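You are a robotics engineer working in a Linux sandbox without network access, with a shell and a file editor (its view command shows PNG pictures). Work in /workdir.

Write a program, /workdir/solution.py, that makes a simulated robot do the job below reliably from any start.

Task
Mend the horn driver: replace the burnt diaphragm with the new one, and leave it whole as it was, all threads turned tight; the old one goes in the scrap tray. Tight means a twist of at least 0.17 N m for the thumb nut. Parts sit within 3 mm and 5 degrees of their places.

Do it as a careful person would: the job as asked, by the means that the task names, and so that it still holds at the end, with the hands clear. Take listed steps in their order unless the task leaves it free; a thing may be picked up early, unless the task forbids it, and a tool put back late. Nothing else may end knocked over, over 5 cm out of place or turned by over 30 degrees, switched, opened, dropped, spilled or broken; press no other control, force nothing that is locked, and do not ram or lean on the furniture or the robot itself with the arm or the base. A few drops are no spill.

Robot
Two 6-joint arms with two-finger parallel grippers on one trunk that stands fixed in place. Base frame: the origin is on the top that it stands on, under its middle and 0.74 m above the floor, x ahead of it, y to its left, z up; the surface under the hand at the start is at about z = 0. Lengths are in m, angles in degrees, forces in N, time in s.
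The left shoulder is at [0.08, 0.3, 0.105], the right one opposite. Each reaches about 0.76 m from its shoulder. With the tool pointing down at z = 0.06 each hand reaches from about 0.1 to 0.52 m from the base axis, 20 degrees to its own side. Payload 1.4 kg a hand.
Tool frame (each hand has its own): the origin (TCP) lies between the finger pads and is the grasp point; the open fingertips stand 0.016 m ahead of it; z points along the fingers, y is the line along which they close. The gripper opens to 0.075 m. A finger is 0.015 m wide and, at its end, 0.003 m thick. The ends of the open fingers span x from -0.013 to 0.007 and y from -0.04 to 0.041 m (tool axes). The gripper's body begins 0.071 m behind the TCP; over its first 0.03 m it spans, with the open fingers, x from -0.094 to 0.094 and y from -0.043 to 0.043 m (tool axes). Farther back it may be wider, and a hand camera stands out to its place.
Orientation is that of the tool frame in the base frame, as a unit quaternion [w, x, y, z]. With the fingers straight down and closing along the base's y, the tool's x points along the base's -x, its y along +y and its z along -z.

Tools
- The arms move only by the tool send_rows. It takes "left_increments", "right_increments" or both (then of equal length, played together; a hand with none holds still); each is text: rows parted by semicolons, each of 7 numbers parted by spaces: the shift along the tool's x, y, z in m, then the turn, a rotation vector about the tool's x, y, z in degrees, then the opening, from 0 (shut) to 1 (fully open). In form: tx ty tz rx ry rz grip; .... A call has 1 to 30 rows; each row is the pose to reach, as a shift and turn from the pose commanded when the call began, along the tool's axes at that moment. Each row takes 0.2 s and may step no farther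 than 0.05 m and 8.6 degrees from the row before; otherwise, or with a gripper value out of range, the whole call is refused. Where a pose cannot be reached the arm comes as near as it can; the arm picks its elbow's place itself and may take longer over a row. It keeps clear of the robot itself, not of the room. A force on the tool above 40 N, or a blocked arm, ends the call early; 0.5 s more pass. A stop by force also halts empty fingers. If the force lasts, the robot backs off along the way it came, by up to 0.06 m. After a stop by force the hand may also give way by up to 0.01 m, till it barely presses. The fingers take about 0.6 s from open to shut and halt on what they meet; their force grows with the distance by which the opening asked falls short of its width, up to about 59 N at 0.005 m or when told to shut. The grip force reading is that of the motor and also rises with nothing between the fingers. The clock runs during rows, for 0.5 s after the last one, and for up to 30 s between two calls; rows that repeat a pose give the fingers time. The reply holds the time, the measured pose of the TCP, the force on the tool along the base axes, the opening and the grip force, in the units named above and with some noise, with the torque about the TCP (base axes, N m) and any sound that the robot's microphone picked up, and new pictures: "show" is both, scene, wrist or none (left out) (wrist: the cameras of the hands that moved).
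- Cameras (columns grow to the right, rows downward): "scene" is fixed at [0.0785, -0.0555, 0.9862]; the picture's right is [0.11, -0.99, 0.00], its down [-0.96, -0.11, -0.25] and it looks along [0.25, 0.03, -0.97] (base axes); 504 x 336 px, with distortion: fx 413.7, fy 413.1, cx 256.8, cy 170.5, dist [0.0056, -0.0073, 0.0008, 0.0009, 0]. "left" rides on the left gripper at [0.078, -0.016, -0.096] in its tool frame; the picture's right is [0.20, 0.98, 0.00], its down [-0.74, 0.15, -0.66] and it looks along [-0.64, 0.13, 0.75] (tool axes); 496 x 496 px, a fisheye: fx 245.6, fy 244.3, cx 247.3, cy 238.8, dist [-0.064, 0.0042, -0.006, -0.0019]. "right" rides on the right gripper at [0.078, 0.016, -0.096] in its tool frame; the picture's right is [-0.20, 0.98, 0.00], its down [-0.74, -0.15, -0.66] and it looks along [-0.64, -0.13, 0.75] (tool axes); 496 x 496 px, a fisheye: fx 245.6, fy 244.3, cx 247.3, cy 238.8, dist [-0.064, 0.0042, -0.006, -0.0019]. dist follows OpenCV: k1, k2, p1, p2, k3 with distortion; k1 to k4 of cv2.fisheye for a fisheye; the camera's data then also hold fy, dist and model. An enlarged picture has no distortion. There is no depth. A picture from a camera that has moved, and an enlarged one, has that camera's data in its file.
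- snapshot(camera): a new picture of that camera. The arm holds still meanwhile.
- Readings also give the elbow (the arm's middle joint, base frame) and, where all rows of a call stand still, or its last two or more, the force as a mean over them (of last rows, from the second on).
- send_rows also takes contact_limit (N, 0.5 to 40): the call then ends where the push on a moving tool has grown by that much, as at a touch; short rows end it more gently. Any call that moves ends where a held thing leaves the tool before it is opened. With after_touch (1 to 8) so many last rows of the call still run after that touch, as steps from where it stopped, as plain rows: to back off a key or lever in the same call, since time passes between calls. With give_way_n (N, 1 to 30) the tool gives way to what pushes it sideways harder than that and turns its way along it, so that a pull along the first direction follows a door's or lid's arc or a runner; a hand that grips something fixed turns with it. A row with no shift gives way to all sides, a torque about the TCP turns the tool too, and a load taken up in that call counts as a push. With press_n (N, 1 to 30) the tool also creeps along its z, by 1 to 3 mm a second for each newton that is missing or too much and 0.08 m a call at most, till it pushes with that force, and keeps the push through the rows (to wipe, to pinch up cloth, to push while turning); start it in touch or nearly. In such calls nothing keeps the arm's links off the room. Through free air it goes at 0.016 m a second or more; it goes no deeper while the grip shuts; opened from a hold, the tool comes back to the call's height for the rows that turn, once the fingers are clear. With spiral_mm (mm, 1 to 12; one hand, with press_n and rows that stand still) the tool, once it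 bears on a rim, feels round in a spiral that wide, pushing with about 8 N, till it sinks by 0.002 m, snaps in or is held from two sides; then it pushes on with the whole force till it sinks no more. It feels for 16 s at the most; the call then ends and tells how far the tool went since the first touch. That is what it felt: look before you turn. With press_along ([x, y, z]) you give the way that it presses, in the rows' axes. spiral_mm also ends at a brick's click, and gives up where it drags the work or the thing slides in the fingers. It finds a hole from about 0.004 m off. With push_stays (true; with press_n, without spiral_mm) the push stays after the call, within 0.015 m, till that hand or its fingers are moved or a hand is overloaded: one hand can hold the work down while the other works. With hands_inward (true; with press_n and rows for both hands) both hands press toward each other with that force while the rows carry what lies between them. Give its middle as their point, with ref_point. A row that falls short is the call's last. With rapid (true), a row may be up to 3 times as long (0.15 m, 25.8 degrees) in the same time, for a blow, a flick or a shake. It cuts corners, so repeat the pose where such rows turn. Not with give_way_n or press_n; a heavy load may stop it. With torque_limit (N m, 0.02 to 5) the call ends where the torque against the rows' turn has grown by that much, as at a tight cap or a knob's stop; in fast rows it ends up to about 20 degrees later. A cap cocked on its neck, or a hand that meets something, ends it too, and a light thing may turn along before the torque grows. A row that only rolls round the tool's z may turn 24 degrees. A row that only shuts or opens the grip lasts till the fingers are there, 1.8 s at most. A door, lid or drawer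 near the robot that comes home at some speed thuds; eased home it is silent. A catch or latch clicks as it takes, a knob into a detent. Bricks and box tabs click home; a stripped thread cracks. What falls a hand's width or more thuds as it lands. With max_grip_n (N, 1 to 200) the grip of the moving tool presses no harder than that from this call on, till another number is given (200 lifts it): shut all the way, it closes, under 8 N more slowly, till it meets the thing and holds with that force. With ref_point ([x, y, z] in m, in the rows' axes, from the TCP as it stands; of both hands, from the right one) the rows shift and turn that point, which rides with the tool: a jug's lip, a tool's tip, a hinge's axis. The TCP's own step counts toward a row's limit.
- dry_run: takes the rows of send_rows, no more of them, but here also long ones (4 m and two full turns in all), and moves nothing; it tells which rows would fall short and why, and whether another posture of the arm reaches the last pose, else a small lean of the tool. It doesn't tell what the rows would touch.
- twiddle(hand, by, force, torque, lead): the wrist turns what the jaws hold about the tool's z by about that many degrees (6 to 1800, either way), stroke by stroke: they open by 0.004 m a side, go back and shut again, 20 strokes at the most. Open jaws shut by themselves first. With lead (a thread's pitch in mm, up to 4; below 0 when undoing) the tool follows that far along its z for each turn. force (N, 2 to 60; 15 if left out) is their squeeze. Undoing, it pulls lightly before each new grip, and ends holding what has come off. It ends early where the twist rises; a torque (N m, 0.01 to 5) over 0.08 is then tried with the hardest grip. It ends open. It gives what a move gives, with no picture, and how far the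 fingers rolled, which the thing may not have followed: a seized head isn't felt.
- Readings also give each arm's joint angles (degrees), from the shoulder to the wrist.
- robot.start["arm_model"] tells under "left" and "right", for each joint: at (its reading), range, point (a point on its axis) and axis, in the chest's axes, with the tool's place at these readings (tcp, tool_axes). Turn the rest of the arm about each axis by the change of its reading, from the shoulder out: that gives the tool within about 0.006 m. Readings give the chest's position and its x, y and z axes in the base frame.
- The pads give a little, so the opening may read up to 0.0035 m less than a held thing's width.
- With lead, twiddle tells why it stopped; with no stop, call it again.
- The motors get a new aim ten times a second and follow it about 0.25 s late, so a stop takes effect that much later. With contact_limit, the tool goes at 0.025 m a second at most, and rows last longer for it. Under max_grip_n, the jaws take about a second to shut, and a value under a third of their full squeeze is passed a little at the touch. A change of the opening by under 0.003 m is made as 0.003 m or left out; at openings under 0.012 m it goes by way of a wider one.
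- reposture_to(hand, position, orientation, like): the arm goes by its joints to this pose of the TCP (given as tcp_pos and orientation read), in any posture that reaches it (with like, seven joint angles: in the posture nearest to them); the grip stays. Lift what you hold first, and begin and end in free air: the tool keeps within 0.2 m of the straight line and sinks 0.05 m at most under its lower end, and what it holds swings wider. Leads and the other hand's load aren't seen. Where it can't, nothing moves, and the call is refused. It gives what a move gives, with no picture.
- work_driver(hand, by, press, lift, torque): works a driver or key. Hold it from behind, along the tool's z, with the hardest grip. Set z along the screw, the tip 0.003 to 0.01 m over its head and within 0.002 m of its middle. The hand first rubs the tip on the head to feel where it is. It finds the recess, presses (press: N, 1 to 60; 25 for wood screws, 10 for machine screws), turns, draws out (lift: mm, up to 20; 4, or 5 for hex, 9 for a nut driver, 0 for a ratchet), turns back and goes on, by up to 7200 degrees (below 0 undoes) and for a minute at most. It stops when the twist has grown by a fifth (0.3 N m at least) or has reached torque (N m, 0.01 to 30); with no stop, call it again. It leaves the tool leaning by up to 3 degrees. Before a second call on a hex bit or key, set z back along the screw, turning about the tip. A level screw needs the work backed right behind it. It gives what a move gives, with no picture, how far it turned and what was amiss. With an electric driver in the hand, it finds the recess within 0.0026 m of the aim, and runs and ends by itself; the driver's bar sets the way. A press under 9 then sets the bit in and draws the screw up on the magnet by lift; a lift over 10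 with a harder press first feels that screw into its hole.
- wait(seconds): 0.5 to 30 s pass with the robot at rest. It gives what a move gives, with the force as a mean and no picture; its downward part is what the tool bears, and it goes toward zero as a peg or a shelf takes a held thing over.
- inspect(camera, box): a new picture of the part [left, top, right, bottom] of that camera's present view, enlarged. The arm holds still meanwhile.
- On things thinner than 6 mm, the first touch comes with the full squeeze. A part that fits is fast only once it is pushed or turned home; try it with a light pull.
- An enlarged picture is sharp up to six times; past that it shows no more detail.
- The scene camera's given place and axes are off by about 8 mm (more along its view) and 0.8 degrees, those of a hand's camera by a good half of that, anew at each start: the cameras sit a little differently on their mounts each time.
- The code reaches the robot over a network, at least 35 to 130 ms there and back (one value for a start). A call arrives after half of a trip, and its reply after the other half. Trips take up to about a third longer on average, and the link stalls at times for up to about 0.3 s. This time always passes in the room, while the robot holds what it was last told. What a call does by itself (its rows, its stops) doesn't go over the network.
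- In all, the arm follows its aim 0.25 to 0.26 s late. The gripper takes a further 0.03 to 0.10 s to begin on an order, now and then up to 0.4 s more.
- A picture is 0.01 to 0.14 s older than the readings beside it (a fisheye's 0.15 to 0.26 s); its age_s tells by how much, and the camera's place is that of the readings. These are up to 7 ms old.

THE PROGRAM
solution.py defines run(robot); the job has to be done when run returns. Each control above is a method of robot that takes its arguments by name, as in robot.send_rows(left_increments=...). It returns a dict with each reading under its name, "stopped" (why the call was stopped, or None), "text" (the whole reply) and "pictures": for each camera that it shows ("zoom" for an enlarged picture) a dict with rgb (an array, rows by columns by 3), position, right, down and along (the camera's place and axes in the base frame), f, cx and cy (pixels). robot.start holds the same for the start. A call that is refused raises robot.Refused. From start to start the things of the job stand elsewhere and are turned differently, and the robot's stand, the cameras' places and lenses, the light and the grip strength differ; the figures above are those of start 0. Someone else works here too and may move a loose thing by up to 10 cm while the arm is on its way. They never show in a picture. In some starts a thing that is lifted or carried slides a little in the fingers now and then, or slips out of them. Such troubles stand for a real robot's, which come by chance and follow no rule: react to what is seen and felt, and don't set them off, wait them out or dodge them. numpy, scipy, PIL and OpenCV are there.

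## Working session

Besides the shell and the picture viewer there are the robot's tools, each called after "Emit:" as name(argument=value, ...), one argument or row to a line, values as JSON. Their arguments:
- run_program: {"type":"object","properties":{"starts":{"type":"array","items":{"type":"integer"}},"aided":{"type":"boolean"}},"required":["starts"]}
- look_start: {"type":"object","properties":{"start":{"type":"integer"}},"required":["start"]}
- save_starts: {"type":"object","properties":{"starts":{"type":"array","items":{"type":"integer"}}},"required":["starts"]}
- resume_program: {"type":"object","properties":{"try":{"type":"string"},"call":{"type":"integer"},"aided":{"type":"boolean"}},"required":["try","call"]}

Start 0 reads:
time_s: 0.0
left_tcp_pos: [0.3983, 0.2952, 0.1052]
left_orientation: [-0.005, 0.0, 1.0, -0.004]
left_wrist_force: [0.8, 0.3, -0.2]
left_wrist_torque: [0.0, 0.0, 0.01]
left_grip_width: 0.075
left_grasp_force: 0.0
left_joint angles: [0.5, 25.2, 0.0, 78.3, 77.1, 89.5, 0.5]
left_elbow: [0.1921, 0.2991, 0.3439]
right_tcp_pos: [0.3975, -0.2964, 0.126]
right_orientation: [-0.012, 0.001, 1.0, 0.002]
right_wrist_force: [0.2, 0.1, 0.1]
right_wrist_torque: [0.02, -0.01, -0.03]
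right_grip_width: 0.075
right_grasp_force: 0.0
right_joint angles: [0.4, 26.1, 0.0, 72.4, 82.9, 89.8, 0.5]
right_elbow: [0.1958, -0.299, 0.342]
chest position: [-0.0, -0.0001, 0.1049]
chest axes: [[1.0, 0.0, 0.0], [0.0, 1.0, 0.0], [0.0, 0.0, 1.0]]
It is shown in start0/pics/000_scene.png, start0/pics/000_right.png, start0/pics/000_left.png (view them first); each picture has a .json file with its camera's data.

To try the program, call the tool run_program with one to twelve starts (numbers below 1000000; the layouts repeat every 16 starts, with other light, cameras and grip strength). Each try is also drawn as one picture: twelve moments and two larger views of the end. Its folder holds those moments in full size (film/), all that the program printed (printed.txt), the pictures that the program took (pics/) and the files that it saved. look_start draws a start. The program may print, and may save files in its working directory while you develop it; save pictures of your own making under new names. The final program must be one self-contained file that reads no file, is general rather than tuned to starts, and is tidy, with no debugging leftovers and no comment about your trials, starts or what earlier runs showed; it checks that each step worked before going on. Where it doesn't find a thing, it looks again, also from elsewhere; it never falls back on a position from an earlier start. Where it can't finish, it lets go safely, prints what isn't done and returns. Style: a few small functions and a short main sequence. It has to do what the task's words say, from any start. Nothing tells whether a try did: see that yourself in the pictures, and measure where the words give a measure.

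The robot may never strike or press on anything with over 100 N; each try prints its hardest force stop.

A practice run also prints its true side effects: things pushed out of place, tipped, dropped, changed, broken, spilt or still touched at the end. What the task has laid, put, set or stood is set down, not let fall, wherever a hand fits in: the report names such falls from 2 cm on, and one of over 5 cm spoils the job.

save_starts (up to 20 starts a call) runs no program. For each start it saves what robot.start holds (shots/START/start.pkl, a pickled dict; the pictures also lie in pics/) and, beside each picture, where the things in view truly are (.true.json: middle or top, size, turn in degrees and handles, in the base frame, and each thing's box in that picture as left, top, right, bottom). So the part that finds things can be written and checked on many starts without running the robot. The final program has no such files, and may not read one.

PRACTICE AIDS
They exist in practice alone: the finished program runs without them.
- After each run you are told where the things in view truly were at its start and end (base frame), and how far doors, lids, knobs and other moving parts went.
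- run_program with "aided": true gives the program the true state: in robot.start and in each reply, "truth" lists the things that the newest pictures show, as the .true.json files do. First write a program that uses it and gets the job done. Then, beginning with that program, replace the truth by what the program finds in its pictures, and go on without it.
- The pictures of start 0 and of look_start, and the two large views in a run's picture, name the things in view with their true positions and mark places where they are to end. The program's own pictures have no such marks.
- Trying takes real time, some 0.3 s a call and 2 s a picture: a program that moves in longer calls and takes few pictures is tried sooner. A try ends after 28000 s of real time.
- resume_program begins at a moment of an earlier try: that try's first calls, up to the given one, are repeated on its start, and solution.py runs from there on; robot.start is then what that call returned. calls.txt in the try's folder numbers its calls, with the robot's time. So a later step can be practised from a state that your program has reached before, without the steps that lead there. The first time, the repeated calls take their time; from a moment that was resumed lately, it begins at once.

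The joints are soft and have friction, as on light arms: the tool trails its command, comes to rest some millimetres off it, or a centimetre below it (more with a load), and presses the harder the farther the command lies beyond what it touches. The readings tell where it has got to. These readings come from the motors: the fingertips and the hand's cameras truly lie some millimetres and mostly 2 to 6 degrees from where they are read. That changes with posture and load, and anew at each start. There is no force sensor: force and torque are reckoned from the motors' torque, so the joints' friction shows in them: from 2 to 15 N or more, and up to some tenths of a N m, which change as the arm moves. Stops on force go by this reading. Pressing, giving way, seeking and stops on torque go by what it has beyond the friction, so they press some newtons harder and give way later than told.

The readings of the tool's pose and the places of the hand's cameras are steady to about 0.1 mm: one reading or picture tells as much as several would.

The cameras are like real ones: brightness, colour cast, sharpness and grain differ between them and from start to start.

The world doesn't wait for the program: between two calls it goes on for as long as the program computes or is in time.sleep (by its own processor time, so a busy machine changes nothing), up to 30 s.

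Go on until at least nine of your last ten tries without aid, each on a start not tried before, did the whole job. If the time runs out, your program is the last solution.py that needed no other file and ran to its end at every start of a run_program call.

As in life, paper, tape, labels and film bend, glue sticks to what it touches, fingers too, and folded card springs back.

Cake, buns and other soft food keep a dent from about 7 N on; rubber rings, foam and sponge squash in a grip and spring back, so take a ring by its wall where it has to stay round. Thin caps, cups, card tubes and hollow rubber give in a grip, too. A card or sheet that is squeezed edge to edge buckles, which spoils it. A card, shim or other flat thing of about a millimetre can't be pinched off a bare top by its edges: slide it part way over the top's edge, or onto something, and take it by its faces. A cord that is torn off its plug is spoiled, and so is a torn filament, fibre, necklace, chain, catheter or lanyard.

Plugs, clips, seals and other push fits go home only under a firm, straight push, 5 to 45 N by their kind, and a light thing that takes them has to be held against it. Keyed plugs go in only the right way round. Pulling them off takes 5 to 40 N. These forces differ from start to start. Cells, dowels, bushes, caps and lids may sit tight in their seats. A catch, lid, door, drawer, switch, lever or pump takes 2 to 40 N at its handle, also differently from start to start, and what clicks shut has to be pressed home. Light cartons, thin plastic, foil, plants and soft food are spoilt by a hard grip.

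```bash
cd /workdir; ls -laR . | head -50; cat start0/pics/*.json; nproc; free -g; python3 -V
```

```text
.:
total 16
drwxr-xr-x  4 agent agent 4096 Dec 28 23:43 .
drwxr-xr-x 22 root  root  4096 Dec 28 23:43 ..
drwxr-xr-x  2 agent agent 4096 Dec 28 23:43 pics
drwxr-xr-x  3 agent agent 4096 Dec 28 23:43 start0

./pics:
total 8
drwxr-xr-x 2 agent agent 4096 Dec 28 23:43 .
drwxr-xr-x 4 agent agent 4096 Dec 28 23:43 ..

./start0:
total 12
drwxr-xr-x 3 agent agent 4096 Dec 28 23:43 .
drwxr-xr-x 4 agent agent 4096 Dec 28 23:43 ..
drwxr-xr-x 2 agent agent 4096 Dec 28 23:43 pics

./start0/pics:
total 904
drwxr-xr-x 2 agent agent   4096 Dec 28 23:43 .
drwxr-xr-x 3 agent agent   4096 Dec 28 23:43 ..
-rw-r--r-- 1 agent agent    275 Jan  1  1970 000_left.json
-rw-r--r-- 1 agent agent 305086 Jan  1  1970 000_left.png
-rw-r--r-- 1 agent agent    272 Jan  1  1970 000_right.json
-rw-r--r-- 1 agent agent 319817 Jan  1  1970 000_right.png
-rw-r--r-- 1 agent agent    276 Jan  1  1970 000_scene.json
-rw-r--r-- 1 agent agent 271967 Jan  1  1970 000_scene.png
{"position": [0.3213, 0.2796, 0.2019], "right": [-0.2042, 0.9789, -0.0041], "down": [0.7456, 0.1582, 0.6472], "along": [0.6343, 0.1291, -0.7622], "f": 245.6, "cx": 247.3, "cy": 238.8, "fy": 244.3, "dist": [-0.064, 0.0042, -0.006, -0.0019], "model": "fisheye", "age_s": 0.222}{"position": [0.3227, -0.281, 0.2251], "right": [0.204, 0.979, 0.0005], "down": [0.7547, -0.1577, 0.6368], "along": [0.6235, -0.1294, -0.771], "f": 245.6, "cx": 247.3, "cy": 238.8, "fy": 244.3, "dist": [-0.064, 0.0042, -0.006, -0.0019], "model": "fisheye", "age_s": 0.196}{"position": [0.0785, -0.0555, 0.9862], "right": [0.1121, -0.9937, 0.0], "down": [-0.9622, -0.1086, -0.2498], "along": [0.2482, 0.028, -0.9683], "f": 413.7, "cx": 256.8, "cy": 170.5, "fy": 413.1, "dist":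 [0.0056, -0.0073, 0.0008, 0.0009, 0], "model": "radial", "age_s": 0.125}2
               total        used        free      shared  buff/cache   available
Mem:               3           0           3           0           0           3
Swap:              0           0           0
Python 3.13.15
```

View /workdir/start0/pics/000_scene.png

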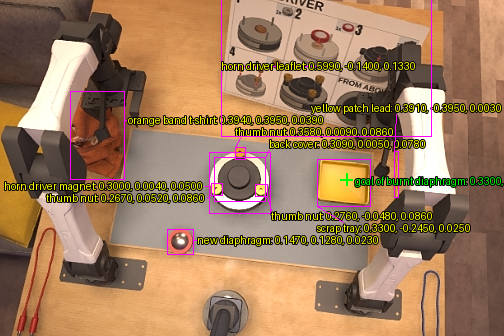

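View /workdir/start0/pics/000_right.png

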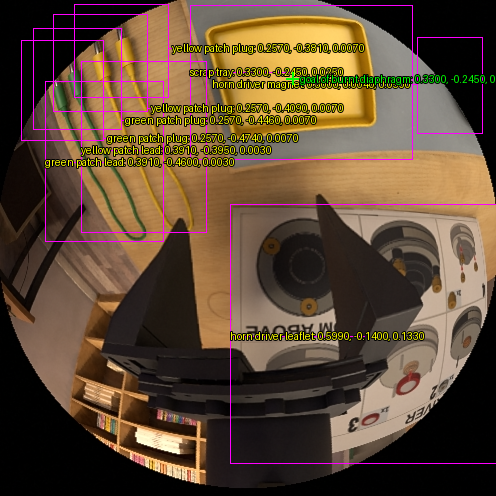

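View /workdir/start0/pics/000_left.png

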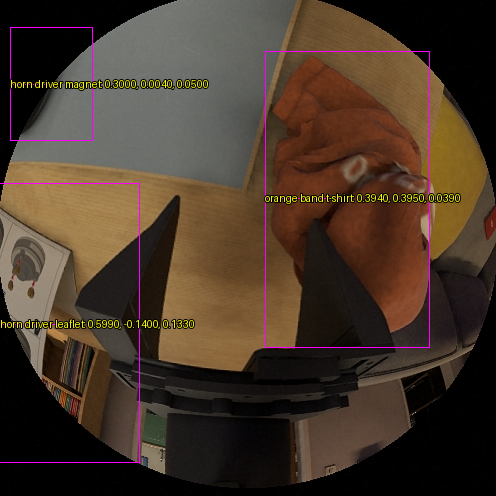

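Emit:
save_starts(
  starts=[0,1,2,3,4,5,6,7,8,9,10,11,12,13,14,15],
)

```text
shots/0: start.pkl, pics/000_scene.true.json, pics/000_right.true.json, pics/000_left.true.json
shots/1: start.pkl, pics/000_scene.true.json, pics/000_right.true.json, pics/000_left.true.json
shots/2: start.pkl, pics/000_scene.true.json, pics/000_right.true.json, pics/000_left.true.json
shots/3: start.pkl, pics/000_scene.true.json, pics/000_right.true.json, pics/000_left.true.json
shots/4: start.pkl, pics/000_scene.true.json, pics/000_right.true.json, pics/000_left.true.json
shots/5: start.pkl, pics/000_scene.true.json, pics/000_right.true.json, pics/000_left.true.json
shots/6: start.pkl, pics/000_scene.true.json, pics/000_right.true.json, pics/000_left.true.json
shots/7: start.pkl, pics/000_scene.true.json, pics/000_right.true.json, pics/000_left.true.json
shots/8: start.pkl, pics/000_scene.true.json, pics/000_right.true.json, pics/000_left.true.json
shots/9: start.pkl, pics/000_scene.true.json, pics/000_right.true.json, pics/000_left.true.json
shots/10: start.pkl, pics/000_scene.true.json, pics/000_right.true.json, pics/000_left.true.json
shots/11: start.pkl, pics/000_scene.true.json, pics/000_right.true.json, pics/000_left.true.json
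shots/12: start.pkl, pics/000_scene.true.json, pics/000_right.true.json, pics/000_left.true.json
shots/13: start.pkl, pics/000_scene.true.json, pics/000_right.true.json, pics/000_left.true.json
shots/14: start.pkl, pics/000_scene.true.json, pics/000_right.true.json, pics/000_left.true.json
shots/15: start.pkl, pics/000_scene.true.json, pics/000_right.true.json, pics/000_left.true.json
```

```bash
cd /workdir; cat > solution.py <<'EOF'
import numpy as np
def run(robot):
    print({k:v for k,v in robot.start.items() if k not in ('pictures',)})
    print([a for a in dir(robot)])
    for box in ([215,0,435,140],[215,0,325,70],[300,0,410,70],[215,50,325,120],[320,50,430,130],[195,135,285,225],[155,215,205,265]):
        r=robot.inspect(camera='scene',box=box)
        print(r['text'], {k:(v if k!='rgb' else v.shape) for k,v in r['pictures']['zoom'].items()})
EOF
```

```text
(no output)
```

Emit:
run_program(
  starts=[0],
  aided=true,
)

```text
start 0: the program ran to its end; ended at 0 s after 7 calls; force stops 0; side effects: none; picture: runs/002_start0/film.png
truly, at the start (base frame, m): horn driver magnet middle [0.3, 0.004, 0.05], turned -85.0 degrees; new diaphragm middle [0.147, 0.128, 0.023], turned 25.0 degrees; back cover middle [0.309, 0.005, 0.078], turned -85.0 degrees; thumb nut middle [0.358, 0.009, 0.086], turned -85.0 degrees; thumb nut middle [0.267, 0.052, 0.086], turned -85.0 degrees; thumb nut middle [0.276, -0.048, 0.086], turned -85.0 degrees; scrap top [0.33, -0.245, 0.016], turned -90.0 degrees; orange band t-shirt middle [0.394, 0.395, 0.039], its own corners (two of the hem, then the upper outer ends) [[0.396, 0.325, 0.001], [0.362, 0.404, 0.002], [0.491, 0.406, 0.001], [0.324, 0.337, 0.001]], the middle of its top edge [0.452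, 0.468, 0.009], 17% lying open; scrap tray middle [0.33, -0.245, 0.025], turned -90.0 degrees; yellow patch lead middle [0.391, -0.395, 0.003]; yellow patch plug middle [0.257, -0.381, 0.007], turned -101.0 degrees; green patch lead middle [0.391, -0.46, 0.003]; yellow patch plug middle [0.257, -0.409, 0.007], turned -167.0 degrees; green patch plug middle [0.257, -0.446, 0.007], turned -127.0 degrees; green patch plug middle [0.257, -0.474, 0.007], turned -100.0 degrees; horn driver leaflet middle [0.599, -0.14, 0.133], turned -101.0 degrees
truly, at the end (base frame, m): horn driver magnet middle [0.3, 0.004, 0.05], turned -85.0 degrees; new diaphragm middle [0.147, 0.128, 0.023], turned 25.0 degrees; back cover middle [0.309, 0.005, 0.078], turned -85.0 degrees; thumb nut middle [0.358, 0.009, 0.086], turned -85.0 degrees; thumb nut middle [0.267, 0.052, 0.086], turned -85.0 degrees; thumb nut middle [0.276, -0.048, 0.086], turned -85.0 degrees; scrap top [0.33, -0.245, 0.016], turned -90.0 degrees; orange band t-shirt middle [0.394, 0.395, 0.039], its own corners (two of the hem, then the upper outer ends) [[0.396, 0.325, 0.001], [0.362, 0.404, 0.002], [0.491, 0.406, 0.001], [0.324, 0.337, 0.001]], the middle of its top edge [0.452, 0.468, 0.009], 17% lying open; scrap tray middle [0.33, -0.245, 0.025], turned -90.0 degrees; yellow patch lead middle [0.391, -0.395, 0.003]; yellow patch plug middle [0.257, -0.381, 0.007], turned -101.0 degrees; green patch lead middle [0.391, -0.46, 0.003]; yellow patch plug middle [0.257, -0.409, 0.007], turned -167.0 degrees; green patch plug middle [0.257, -0.446, 0.007], turned -127.0 degrees; green patch plug middle [0.257, -0.474, 0.007], turned -100.0 degrees; horn driver leaflet middle [0.599, -0.14, 0.133], turned -101.0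 degrees
_', '__format__', '__ge__', '__getattr__', '__getattribute__', '__getstate__', '__gt__', '__hash__', '__init__', '__init_subclass__', '__le__', '__lt__', '__module__', '__ne__', '__new__', '__reduce__', '__reduce_ex__', '__repr__', '__setattr__', '__sizeof__', '__static_attributes__', '__str__', '__subclasshook__', '__weakref__', '_answer', '_n', 'start']
2.29 times; it has an f, cx and cy of its own {'position': array([ 0.0785, -0.0555,  0.9862]), 'right': array([ 0.1121, -0.9937,  0.    ]), 'down': array([-0.9622, -0.1086, -0.2498]), 'along': array([ 0.2482,  0.028 , -0.9683]), 'f': 948.9, 'cx': 96.0, 'cy': 392.5, 'age_s': 0.099, 'rgb': (332, 504, 3)}
4.58 times; it has an f, cx and cy of its own {'position': array([ 0.0785, -0.0555,  0.9862]), 'right': array([ 0.1121, -0.9937,  0.    ]), 'down': array([-0.9622, -0.1086, -0.2498]), 'along': array([ 0.2482,  0.028 , -0.9683]), 'f': 1894.9, 'cx': 191.8, 'cy': 784.0, 'age_s': 0.092, 'rgb': (332, 504, 3)}
4.59 times; it has an f, cx and cy of its own {'position': array([ 0.0785, -0.0555,  0.9862]), 'right': array([ 0.1121, -0.9937,  0.    ]), 'down': array([-0.9622, -0.1086, -0.2498]), 'along': array([ 0.2482,  0.028 , -0.9683]), 'f': 1897.8, 'cx': -198.0, 'cy': 785.2, 'age_s': 0.096, 'rgb': (332, 504, 3)}
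4.58 times; it has an f, cx and cy of its own {'position': array([ 0.0785, -0.0555,  0.9862]), 'right': array([ 0.1121, -0.9937,  0.    ]), 'down': array([-0.9622, -0.1086, -0.2498]), 'along': array([ 0.2482,  0.028 , -0.9683]), 'f': 1896.4, 'cx': 191.5, 'cy': 558.4, 'age_s': 0.089, 'rgb': (332, 504, 3)}
4.14 times; it has an f, cx and cy of its own {'position': array([ 0.0785, -0.0555,  0.9862]), 'right': array([ 0.1121, -0.9937,  0.    ]), 'down': array([-0.9622, -0.1086, -0.2498]), 'along': array([ 0.2482,  0.028 , -0.9683]), 'f': 1713.9, 'cx': -237.0, 'cy': 499.8, 'age_s': 0.083, 'rgb': (332, 504, 3)}
3.68 times; it has an f, cx and cy of its own {'position': array([ 0.0785, -0.0555,  0.9862]), 'right': array([ 0.1121, -0.9937,  0.    ]), 'down': array([-0.9622, -0.1086, -0.2498]), 'along': array([ 0.2482,  0.028 , -0.9683]), 'f': 1523.0, 'cx': 313.7, 'cy': 130.8, 'age_s': 0.066, 'rgb': (332, 504, 3)}
6.63 times; it has an f, cx and cy of its own {'position': array([ 0.0785, -0.0555,  0.9862]), 'right': array([ 0.1121, -0.9937,  0.    ]), 'down': array([-0.9622, -0.1086, -0.2498]), 'along': array([ 0.2482,  0.028 , -0.9683]), 'f': 2742.9, 'cx': 761.0, 'cy': -295.3, 'age_s': 0.07, 'rgb': (332, 504, 3)}
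```

```bash
cd /workdir; ls -R runs/002_start0; cat runs/002_start0/printed.txt | head -5 | cut -c1-7000; cat runs/002_start0/calls.txt; cat shots/0/pics/000_scene.true.json
```

```text
runs/002_start0:
calls.txt
film
film.png
pics
printed.txt
solution.py

runs/002_start0/film:
00_0s.png
01_0s.png
02_0s.png
03_0s.png
04_0s.png
05_0s.png
06_0s.png
07_0s.png
08_0s.png
09_0s.png
10_0s.png
11_0s.png

runs/002_start0/pics:
000_left.json
000_left.png
000_right.json
000_right.png
000_scene.json
000_scene.png
001_zoom.json
001_zoom.png
002_zoom.json
002_zoom.png
003_zoom.json
003_zoom.png
004_zoom.json
004_zoom.png
005_zoom.json
005_zoom.png
006_zoom.json
006_zoom.png
007_zoom.json
007_zoom.png
{'stopped': None, 'text': 'time_s: 0.0\nleft_tcp_pos: [0.3983, 0.2952, 0.1052]\nleft_orientation: [-0.005, 0.0, 1.0, -0.004]\nleft_wrist_force: [0.8, 0.3, -0.2]\nleft_wrist_torque: [0.0, 0.0, 0.01]\nleft_grip_width: 0.075\nleft_grasp_force: 0.0\nleft_joint angles: [0.5, 25.2, 0.0, 78.3, 77.1, 89.5, 0.5]\nleft_elbow: [0.1921, 0.2991, 0.3439]\nright_tcp_pos: [0.3975, -0.2964, 0.126]\nright_orientation: [-0.012, 0.001, 1.0, 0.002]\nright_wrist_force: [0.2, 0.1, 0.1]\nright_wrist_torque: [0.02, -0.01, -0.03]\nright_grip_width: 0.075\nright_grasp_force: 0.0\nright_joint angles: [0.4, 26.1, 0.0, 72.4, 82.9, 89.8, 0.5]\nright_elbow: [0.1958, -0.299, 0.342]\nchest position: [-0.0, -0.0001, 0.1049]\nchest axes: [[1.0, 0.0, 0.0], [0.0, 1.0, 0.0], [0.0, 0.0, 1.0]]', 'time_s': 0.0, 'left_tcp_pos': [0.3983, 0.2952, 0.1052], 'left_orientation': [-0.005, 0.0, 1.0, -0.004], 'left_wrist_force': [0.8, 0.3, -0.2], 'left_wrist_torque': [0.0, 0.0, 0.01], 'left_grip_width': 0.075, 'left_grasp_force': 0.0, 'left_joint angles': [0.5, 25.2, 0.0, 78.3, 77.1, 89.5, 0.5], 'left_elbow': [0.1921, 0.2991, 0.3439], 'right_tcp_pos':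 [0.3975, -0.2964, 0.126], 'right_orientation': [-0.012, 0.001, 1.0, 0.002], 'right_wrist_force': [0.2, 0.1, 0.1], 'right_wrist_torque': [0.02, -0.01, -0.03], 'right_grip_width': 0.075, 'right_grasp_force': 0.0, 'right_joint angles': [0.4, 26.1, 0.0, 72.4, 82.9, 89.8, 0.5], 'right_elbow': [0.1958, -0.299, 0.342], 'chest position': [-0.0, -0.0001, 0.1049], 'chest axes': [[1.0, 0.0, 0.0], [0.0, 1.0, 0.0], [0.0, 0.0, 1.0]], 'truth': [{'name': 'horn driver magnet', 'centre': [0.3, 0.004, 0.05], 'size': [0.144, 0.144, 0.076], 'yaw': -85.0, 'tilt': 0, 'foot_top_z': [0.012, 0.088]}, {'name': 'new diaphragm', 'centre': [0.147, 0.128, 0.023], 'size': [0.058, 0.058, 0.021], 'yaw': 25.0, 'tilt': 0, 'foot_top_z': [0.012, 0.033]}, {'name': 'back cover', 'centre': [0.309, 0.005, 0.078], 'size': [0.121, 0.119, 0.04], 'yaw': -85.0, 'tilt': 0, 'foot_top_z': [0.058, 0.098]}, {'name': 'thumb nut', 'centre': [0.358, 0.009, 0.086], 'size': [0.025, 0.025, 0.02], 'yaw': -85.0, 'tilt': 0, 'foot_top_z': [0.076, 0.096]}, {'name': 'thumb nut', 'centre': [0.267, 0.052, 0.086], 'size': [0.025, 0.025, 0.02], 'yaw': -85.0, 'tilt': 0, 'foot_top_z': [0.076, 0.096]}, {'name': 'thumb nut', 'centre': [0.276, -0.048, 0.086], 'size': [0.025, 0.025, 0.02], 'yaw': -85.0, 'tilt': 0, 'foot_top_z': [0.076, 0.096]}, {'name': 'scrap', 'top': [0.33, -0.245, 0.016], 'size': [0.114, 0.094], 'yaw': -90.0}, {'name': 'orange band t-shirt', 'centre': [0.394, 0.395, 0.039], 'corners': [[0.329, 0.468, 0.002], [0.282, 0.32, 0.01], [0.488, 0.37, 0.002], [0.478, 0.473, 0.021]], 'top_z': 0.139, 'own_corners': [[0.396, 0.325, 0.001], [0.362, 0.404, 0.002], [0.491, 0.406, 0.001], [0.324, 0.337, 0.001]], 'lies_open': 0.17, 'neck': [0.452, 0.468, 0.009]}, {'name': 'scrap tray', 'centre': [0.33, -0.245, 0.025], 'size': [0.12, 0.1, 0.025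], 'yaw': -90.0, 'tilt': 0, 'foot_top_z': [0.012, 0.037]}, {'name': 'yellow patch lead', 'centre': [0.391, -0.395, 0.003], 'corners': [[0.292, -0.381, 0.007], [0.292, -0.409, 0.007], [0.48, -0.405, 0.002], [0.482, -0.383, 0.002]], 'top_z': 0.007}, {'name': 'yellow patch plug', 'centre': [0.257, -0.381, 0.007], 'size': [0.014, 0.014, 0.074], 'yaw': -101.0, 'tilt': 90, 'foot_top_z': [0.0, 0.014]}, {'name': 'green patch lead', 'centre': [0.391, -0.46, 0.003], 'corners': [[0.292, -0.446, 0.007], [0.292, -0.474, 0.007], [0.482, -0.472, 0.002], [0.481, -0.449, 0.002]], 'top_z': 0.007}, {'name': 'yellow patch plug', 'centre': [0.257, -0.409, 0.007], 'size': [0.014, 0.014, 0.074], 'yaw': -167.0, 'tilt': 90, 'foot_top_z': [0.0, 0.014]}, {'name': 'green patch plug', 'centre': [0.257, -0.446, 0.007], 'size': [0.014, 0.014, 0.074], 'yaw': -127.0, 'tilt': 90, 'foot_top_z': [0.0, 0.014]}, {'name': 'green patch plug', 'centre': [0.257, -0.474, 0.007], 'size': [0.014, 0.014, 0.074], 'yaw': -100.0, 'tilt': 90, 'foot_top_z': [0.0, 0.014]}, {'name': 'horn driver leaflet', 'centre': [0.599, -0.14, 0.133], 'size': [0.42, 0.193, 0.265], 'yaw': -101.0, 'tilt': 0, 'foot_top_z': [0.0, 0.265]}], 'arm_model': {'left': {'at': [0.5, 25.22, 0.01, 78.28, 77.09, 89.5, 0.54], 'range': [[-148.0, 173.0], [-88.0, 118.0], [0.0, 0.0], [2.0, 175.0], [-88.0, 88.0], [2.0, 178.0], [-118.0, 118.0]], 'point': [[0.06, 0.3, -0.0409], [0.08, 0.2998, 0.0], [0.08, 0.2998, 0.0], [0.1925, 0.2988, 0.2389], [0.4447, 0.2966, 0.24], [0.4835, 0.2963, 0.1656], [0.4436, 0.2963, 0.1307]], 'axis': [[0.0, 0.0, -1.0], [0.0088, 1.0, 0.0], [0.0, 0.0, 0.0], [0.0088, 1.0, 0.0], [0.0088, 1.0, 0.0], [0.9999, -0.0087, -0.0104], [0.0104, 0.0086, 0.9999]], 'slides': [False, False, False, False, False, False, False], 'tcp': [0.3982, 0.2952,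 0.0002], 'tool_axes': [[-0.9999, -0.0006, 0.0104], [-0.0007, 1.0, -0.0086], [-0.0104, -0.0086, -0.9999]]}, 'right': {'at': [0.41, 26.1, 0.0, 72.39, 82.91, 89.76, 0.52], 'range': [[-148.0, 173.0], [-88.0, 118.0], [0.0, 0.0], [2.0, 175.0], [-88.0, 88.0], [2.0, 178.0], [-118.0, 118.0]], 'point': [[0.06, -0.3, -0.0409], [0.08, -0.2998, 0.0], [0.08, -0.2998, 0.0], [0.1961, -0.299, 0.2371], [0.4473, -0.2972, 0.2603], [0.485, -0.2969, 0.1854], [0.4446, -0.2971, 0.151]], 'axis': [[0.0, 0.0, 1.0], [-0.0072, 1.0, 0.0], [0.0, 0.0, 0.0], [-0.0072, 1.0, 0.0], [-0.0072, 1.0, 0.0], [-0.9997, -0.0072, 0.0244], [-0.0244, 0.004, -0.9997]], 'slides': [False, False, False, False, False, False, False], 'tcp': [0.3975, -0.2965, 0.0211], 'tool_axes': [[-0.9997, 0.0019, 0.0244], [0.002, 1.0, 0.004], [-0.0244, 0.004, -0.9997]]}}}
['Refused', '__class__', '__delattr__', '__dict__', '__dir__', '__doc__', '__eq__', '__firstlineno__', '__format__', '__ge__', '__getattr__', '__getattribute__', '__getstate__', '__gt__', '__hash__', '__init__', '__init_subclass__', '__le__', '__lt__', '__module__', '__ne__', '__new__', '__reduce__', '__reduce_ex__', '__repr__', '__setattr__', '__sizeof__', '__static_attributes__', '__str__', '__subclasshook__', '__weakref__', '_answer', '_n', 'start']
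2.29 times; it has an f, cx and cy of its own {'position': array([ 0.0785, -0.0555,  0.9862]), 'right': array([ 0.1121, -0.9937,  0.    ]), 'down': array([-0.9622, -0.1086, -0.2498]), 'along': array([ 0.2482,  0.028 , -0.9683]), 'f': 948.9, 'cx': 96.0, 'cy': 392.5, 'age_s': 0.099, 'rgb': (332, 504, 3)}
4.58 times; it has an f, cx and cy of its own {'position': array([ 0.0785, -0.0555,  0.9862]), 'right': array([ 0.1121, -0.9937,  0.    ]), 'down': array([-0.9622, -0.1086, -0.2498]), 'along': array([ 0.2482,  0.028 , -0.9683]), 'f': 1894.9, 'cx': 191.8, 'cy': 784.0, 'age_s': 0.092, 'rgb': (332, 504, 3)}
4.59 times; it has an f, cx and cy of its own {'position': array([ 0.0785, -0.0555,  0.9862]), 'right': array([ 0.1121, -0.9937,  0.    ]), 'down': array([-0.9622, -0.1086, -0.2498]), 'along': array([ 0.2482,  0.028 , -0.9683]), 'f': 1897.8, 'cx': -198.0, 'cy': 785.2, 'age_s': 0.096, 'rgb': (332, 504, 3)}
1 0.0 s inspect
2 0.1 s inspect
3 0.2 s inspect
4 0.2 s inspect
5 0.3 s inspect
6 0.3 s inspect
7 0.4 s inspect
{"time_s": 0.0, "things": [{"name": "horn driver magnet", "centre": [0.3, 0.004, 0.05], "size": [0.144, 0.144, 0.076], "yaw": -85.0, "tilt": 0, "foot_top_z": [0.012, 0.088], "box": [209, 152, 270, 213]}, {"name": "new diaphragm", "centre": [0.147, 0.128, 0.023], "size": [0.058, 0.058, 0.021], "yaw": 25.0, "tilt": 0, "foot_top_z": [0.012, 0.033], "box": [167, 229, 193, 254]}, {"name": "back cover", "centre": [0.309, 0.005, 0.078], "size": [0.121, 0.119, 0.04], "yaw": -85.0, "tilt": 0, "foot_top_z": [0.058, 0.098], "box": [214, 157, 265, 201]}, {"name": "thumb nut", "centre": [0.358, 0.009, 0.086], "size": [0.025, 0.025, 0.02], "yaw": -85.0, "tilt": 0, "foot_top_z": [0.076, 0.096], "box": [235, 147, 245, 159]}, {"name": "thumb nut", "centre": [0.267, 0.052, 0.086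], "size": [0.025, 0.025, 0.02], "yaw": -85.0, "tilt": 0, "foot_top_z": [0.076, 0.096], "box": [211, 183, 222, 195]}, {"name": "thumb nut", "centre": [0.276, -0.048, 0.086], "size": [0.025, 0.025, 0.02], "yaw": -85.0, "tilt": 0, "foot_top_z": [0.076, 0.096], "box": [255, 184, 267, 196]}, {"name": "scrap", "top": [0.33, -0.245, 0.016], "size": [0.114, 0.094], "yaw": -90.0}, {"name": "orange band t-shirt", "centre": [0.394, 0.395, 0.039], "corners": [[0.329, 0.468, 0.002], [0.282, 0.32, 0.01], [0.488, 0.37, 0.002], [0.478, 0.473, 0.021]], "top_z": 0.139, "own_corners": [[0.396, 0.325, 0.001], [0.362, 0.404, 0.002], [0.491, 0.406, 0.001], [0.324, 0.337, 0.001]], "lies_open": 0.17, "neck": [0.452, 0.468, 0.009], "box": [70, 91, 124, 179]}, {"name": "scrap tray", "centre": [0.33, -0.245, 0.025], "size": [0.12, 0.1, 0.025], "yaw": -90.0, "tilt": 0, "foot_top_z": [0.012, 0.037], "box": [317, 159, 370, 206]}, {"name": "yellow patch lead", "centre": [0.391, -0.395, 0.003], "corners": [[0.292, -0.381, 0.007], [0.292, -0.409, 0.007], [0.48, -0.405, 0.002], [0.482, -0.383, 0.002]], "top_z": 0.007, "box": [394, 151, 398, 197]}, {"name": "yellow patch plug", "centre": [0.257, -0.381, 0.007], "size": [0.014, 0.014, 0.074], "yaw": -101.0, "tilt": 90, "foot_top_z": [0.0, 0.014]}, {"name": "green patch lead", "centre": [0.391, -0.46, 0.003], "corners": [[0.292, -0.446, 0.007], [0.292, -0.474, 0.007], [0.482, -0.472, 0.002], [0.481, -0.449, 0.002]], "top_z": 0.007}, {"name": "yellow patch plug", "centre": [0.257, -0.409, 0.007], "size": [0.014, 0.014, 0.074], "yaw": -167.0, "tilt": 90, "foot_top_z": [0.0, 0.014]}, {"name": "green patch plug", "centre": [0.257, -0.446, 0.007], "size": [0.014, 0.014, 0.074], "yaw": -127.0, "tilt": 90, "foot_top_z": [0.0, 0.014]}, {"name": "green patch plug",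 "centre": [0.257, -0.474, 0.007], "size": [0.014, 0.014, 0.074], "yaw": -100.0, "tilt": 90, "foot_top_z": [0.0, 0.014]}, {"name": "horn driver leaflet", "centre": [0.599, -0.14, 0.133], "size": [0.42, 0.193, 0.265], "yaw": -101.0, "tilt": 0, "foot_top_z": [0.0, 0.265], "box": [221, -1, 431, 136]}]}
```

```bash
cd /workdir; cat > mont.py <<'EOF'
import sys
from PIL import Image
def mont(files, out, cols=3, scale=1.0):
    ims=[Image.open(f).convert('RGB') for f in files]
    if scale!=1: ims=[i.resize((int(i.width*scale),int(i.height*scale)),Image.LANCZOS) for i in ims]
    w=max(i.width for i in ims);h=max(i.height for i in ims)
    rows=(len(ims)+cols-1)//cols
    M=Image.new('RGB',(w*cols,h*rows))
    for k,i in enumerate(ims): M.paste(i,((k%cols)*w,(k//cols)*h))
    M.save(out)
if __name__=='__main__':
    mont(sys.argv[4:],sys.argv[1],int(sys.argv[2]),float(sys.argv[3]))
EOF
mkdir -p v; python3 mont.py v/a.png 2 1.5 runs/002_start0/pics/00[2-7]_zoom.png; python3 mont.py v/b.png 4 1 $(for i in $(seq 0 15); do echo shots/$i/pics/000_scene.png; done)
```

```text
(no output)
```

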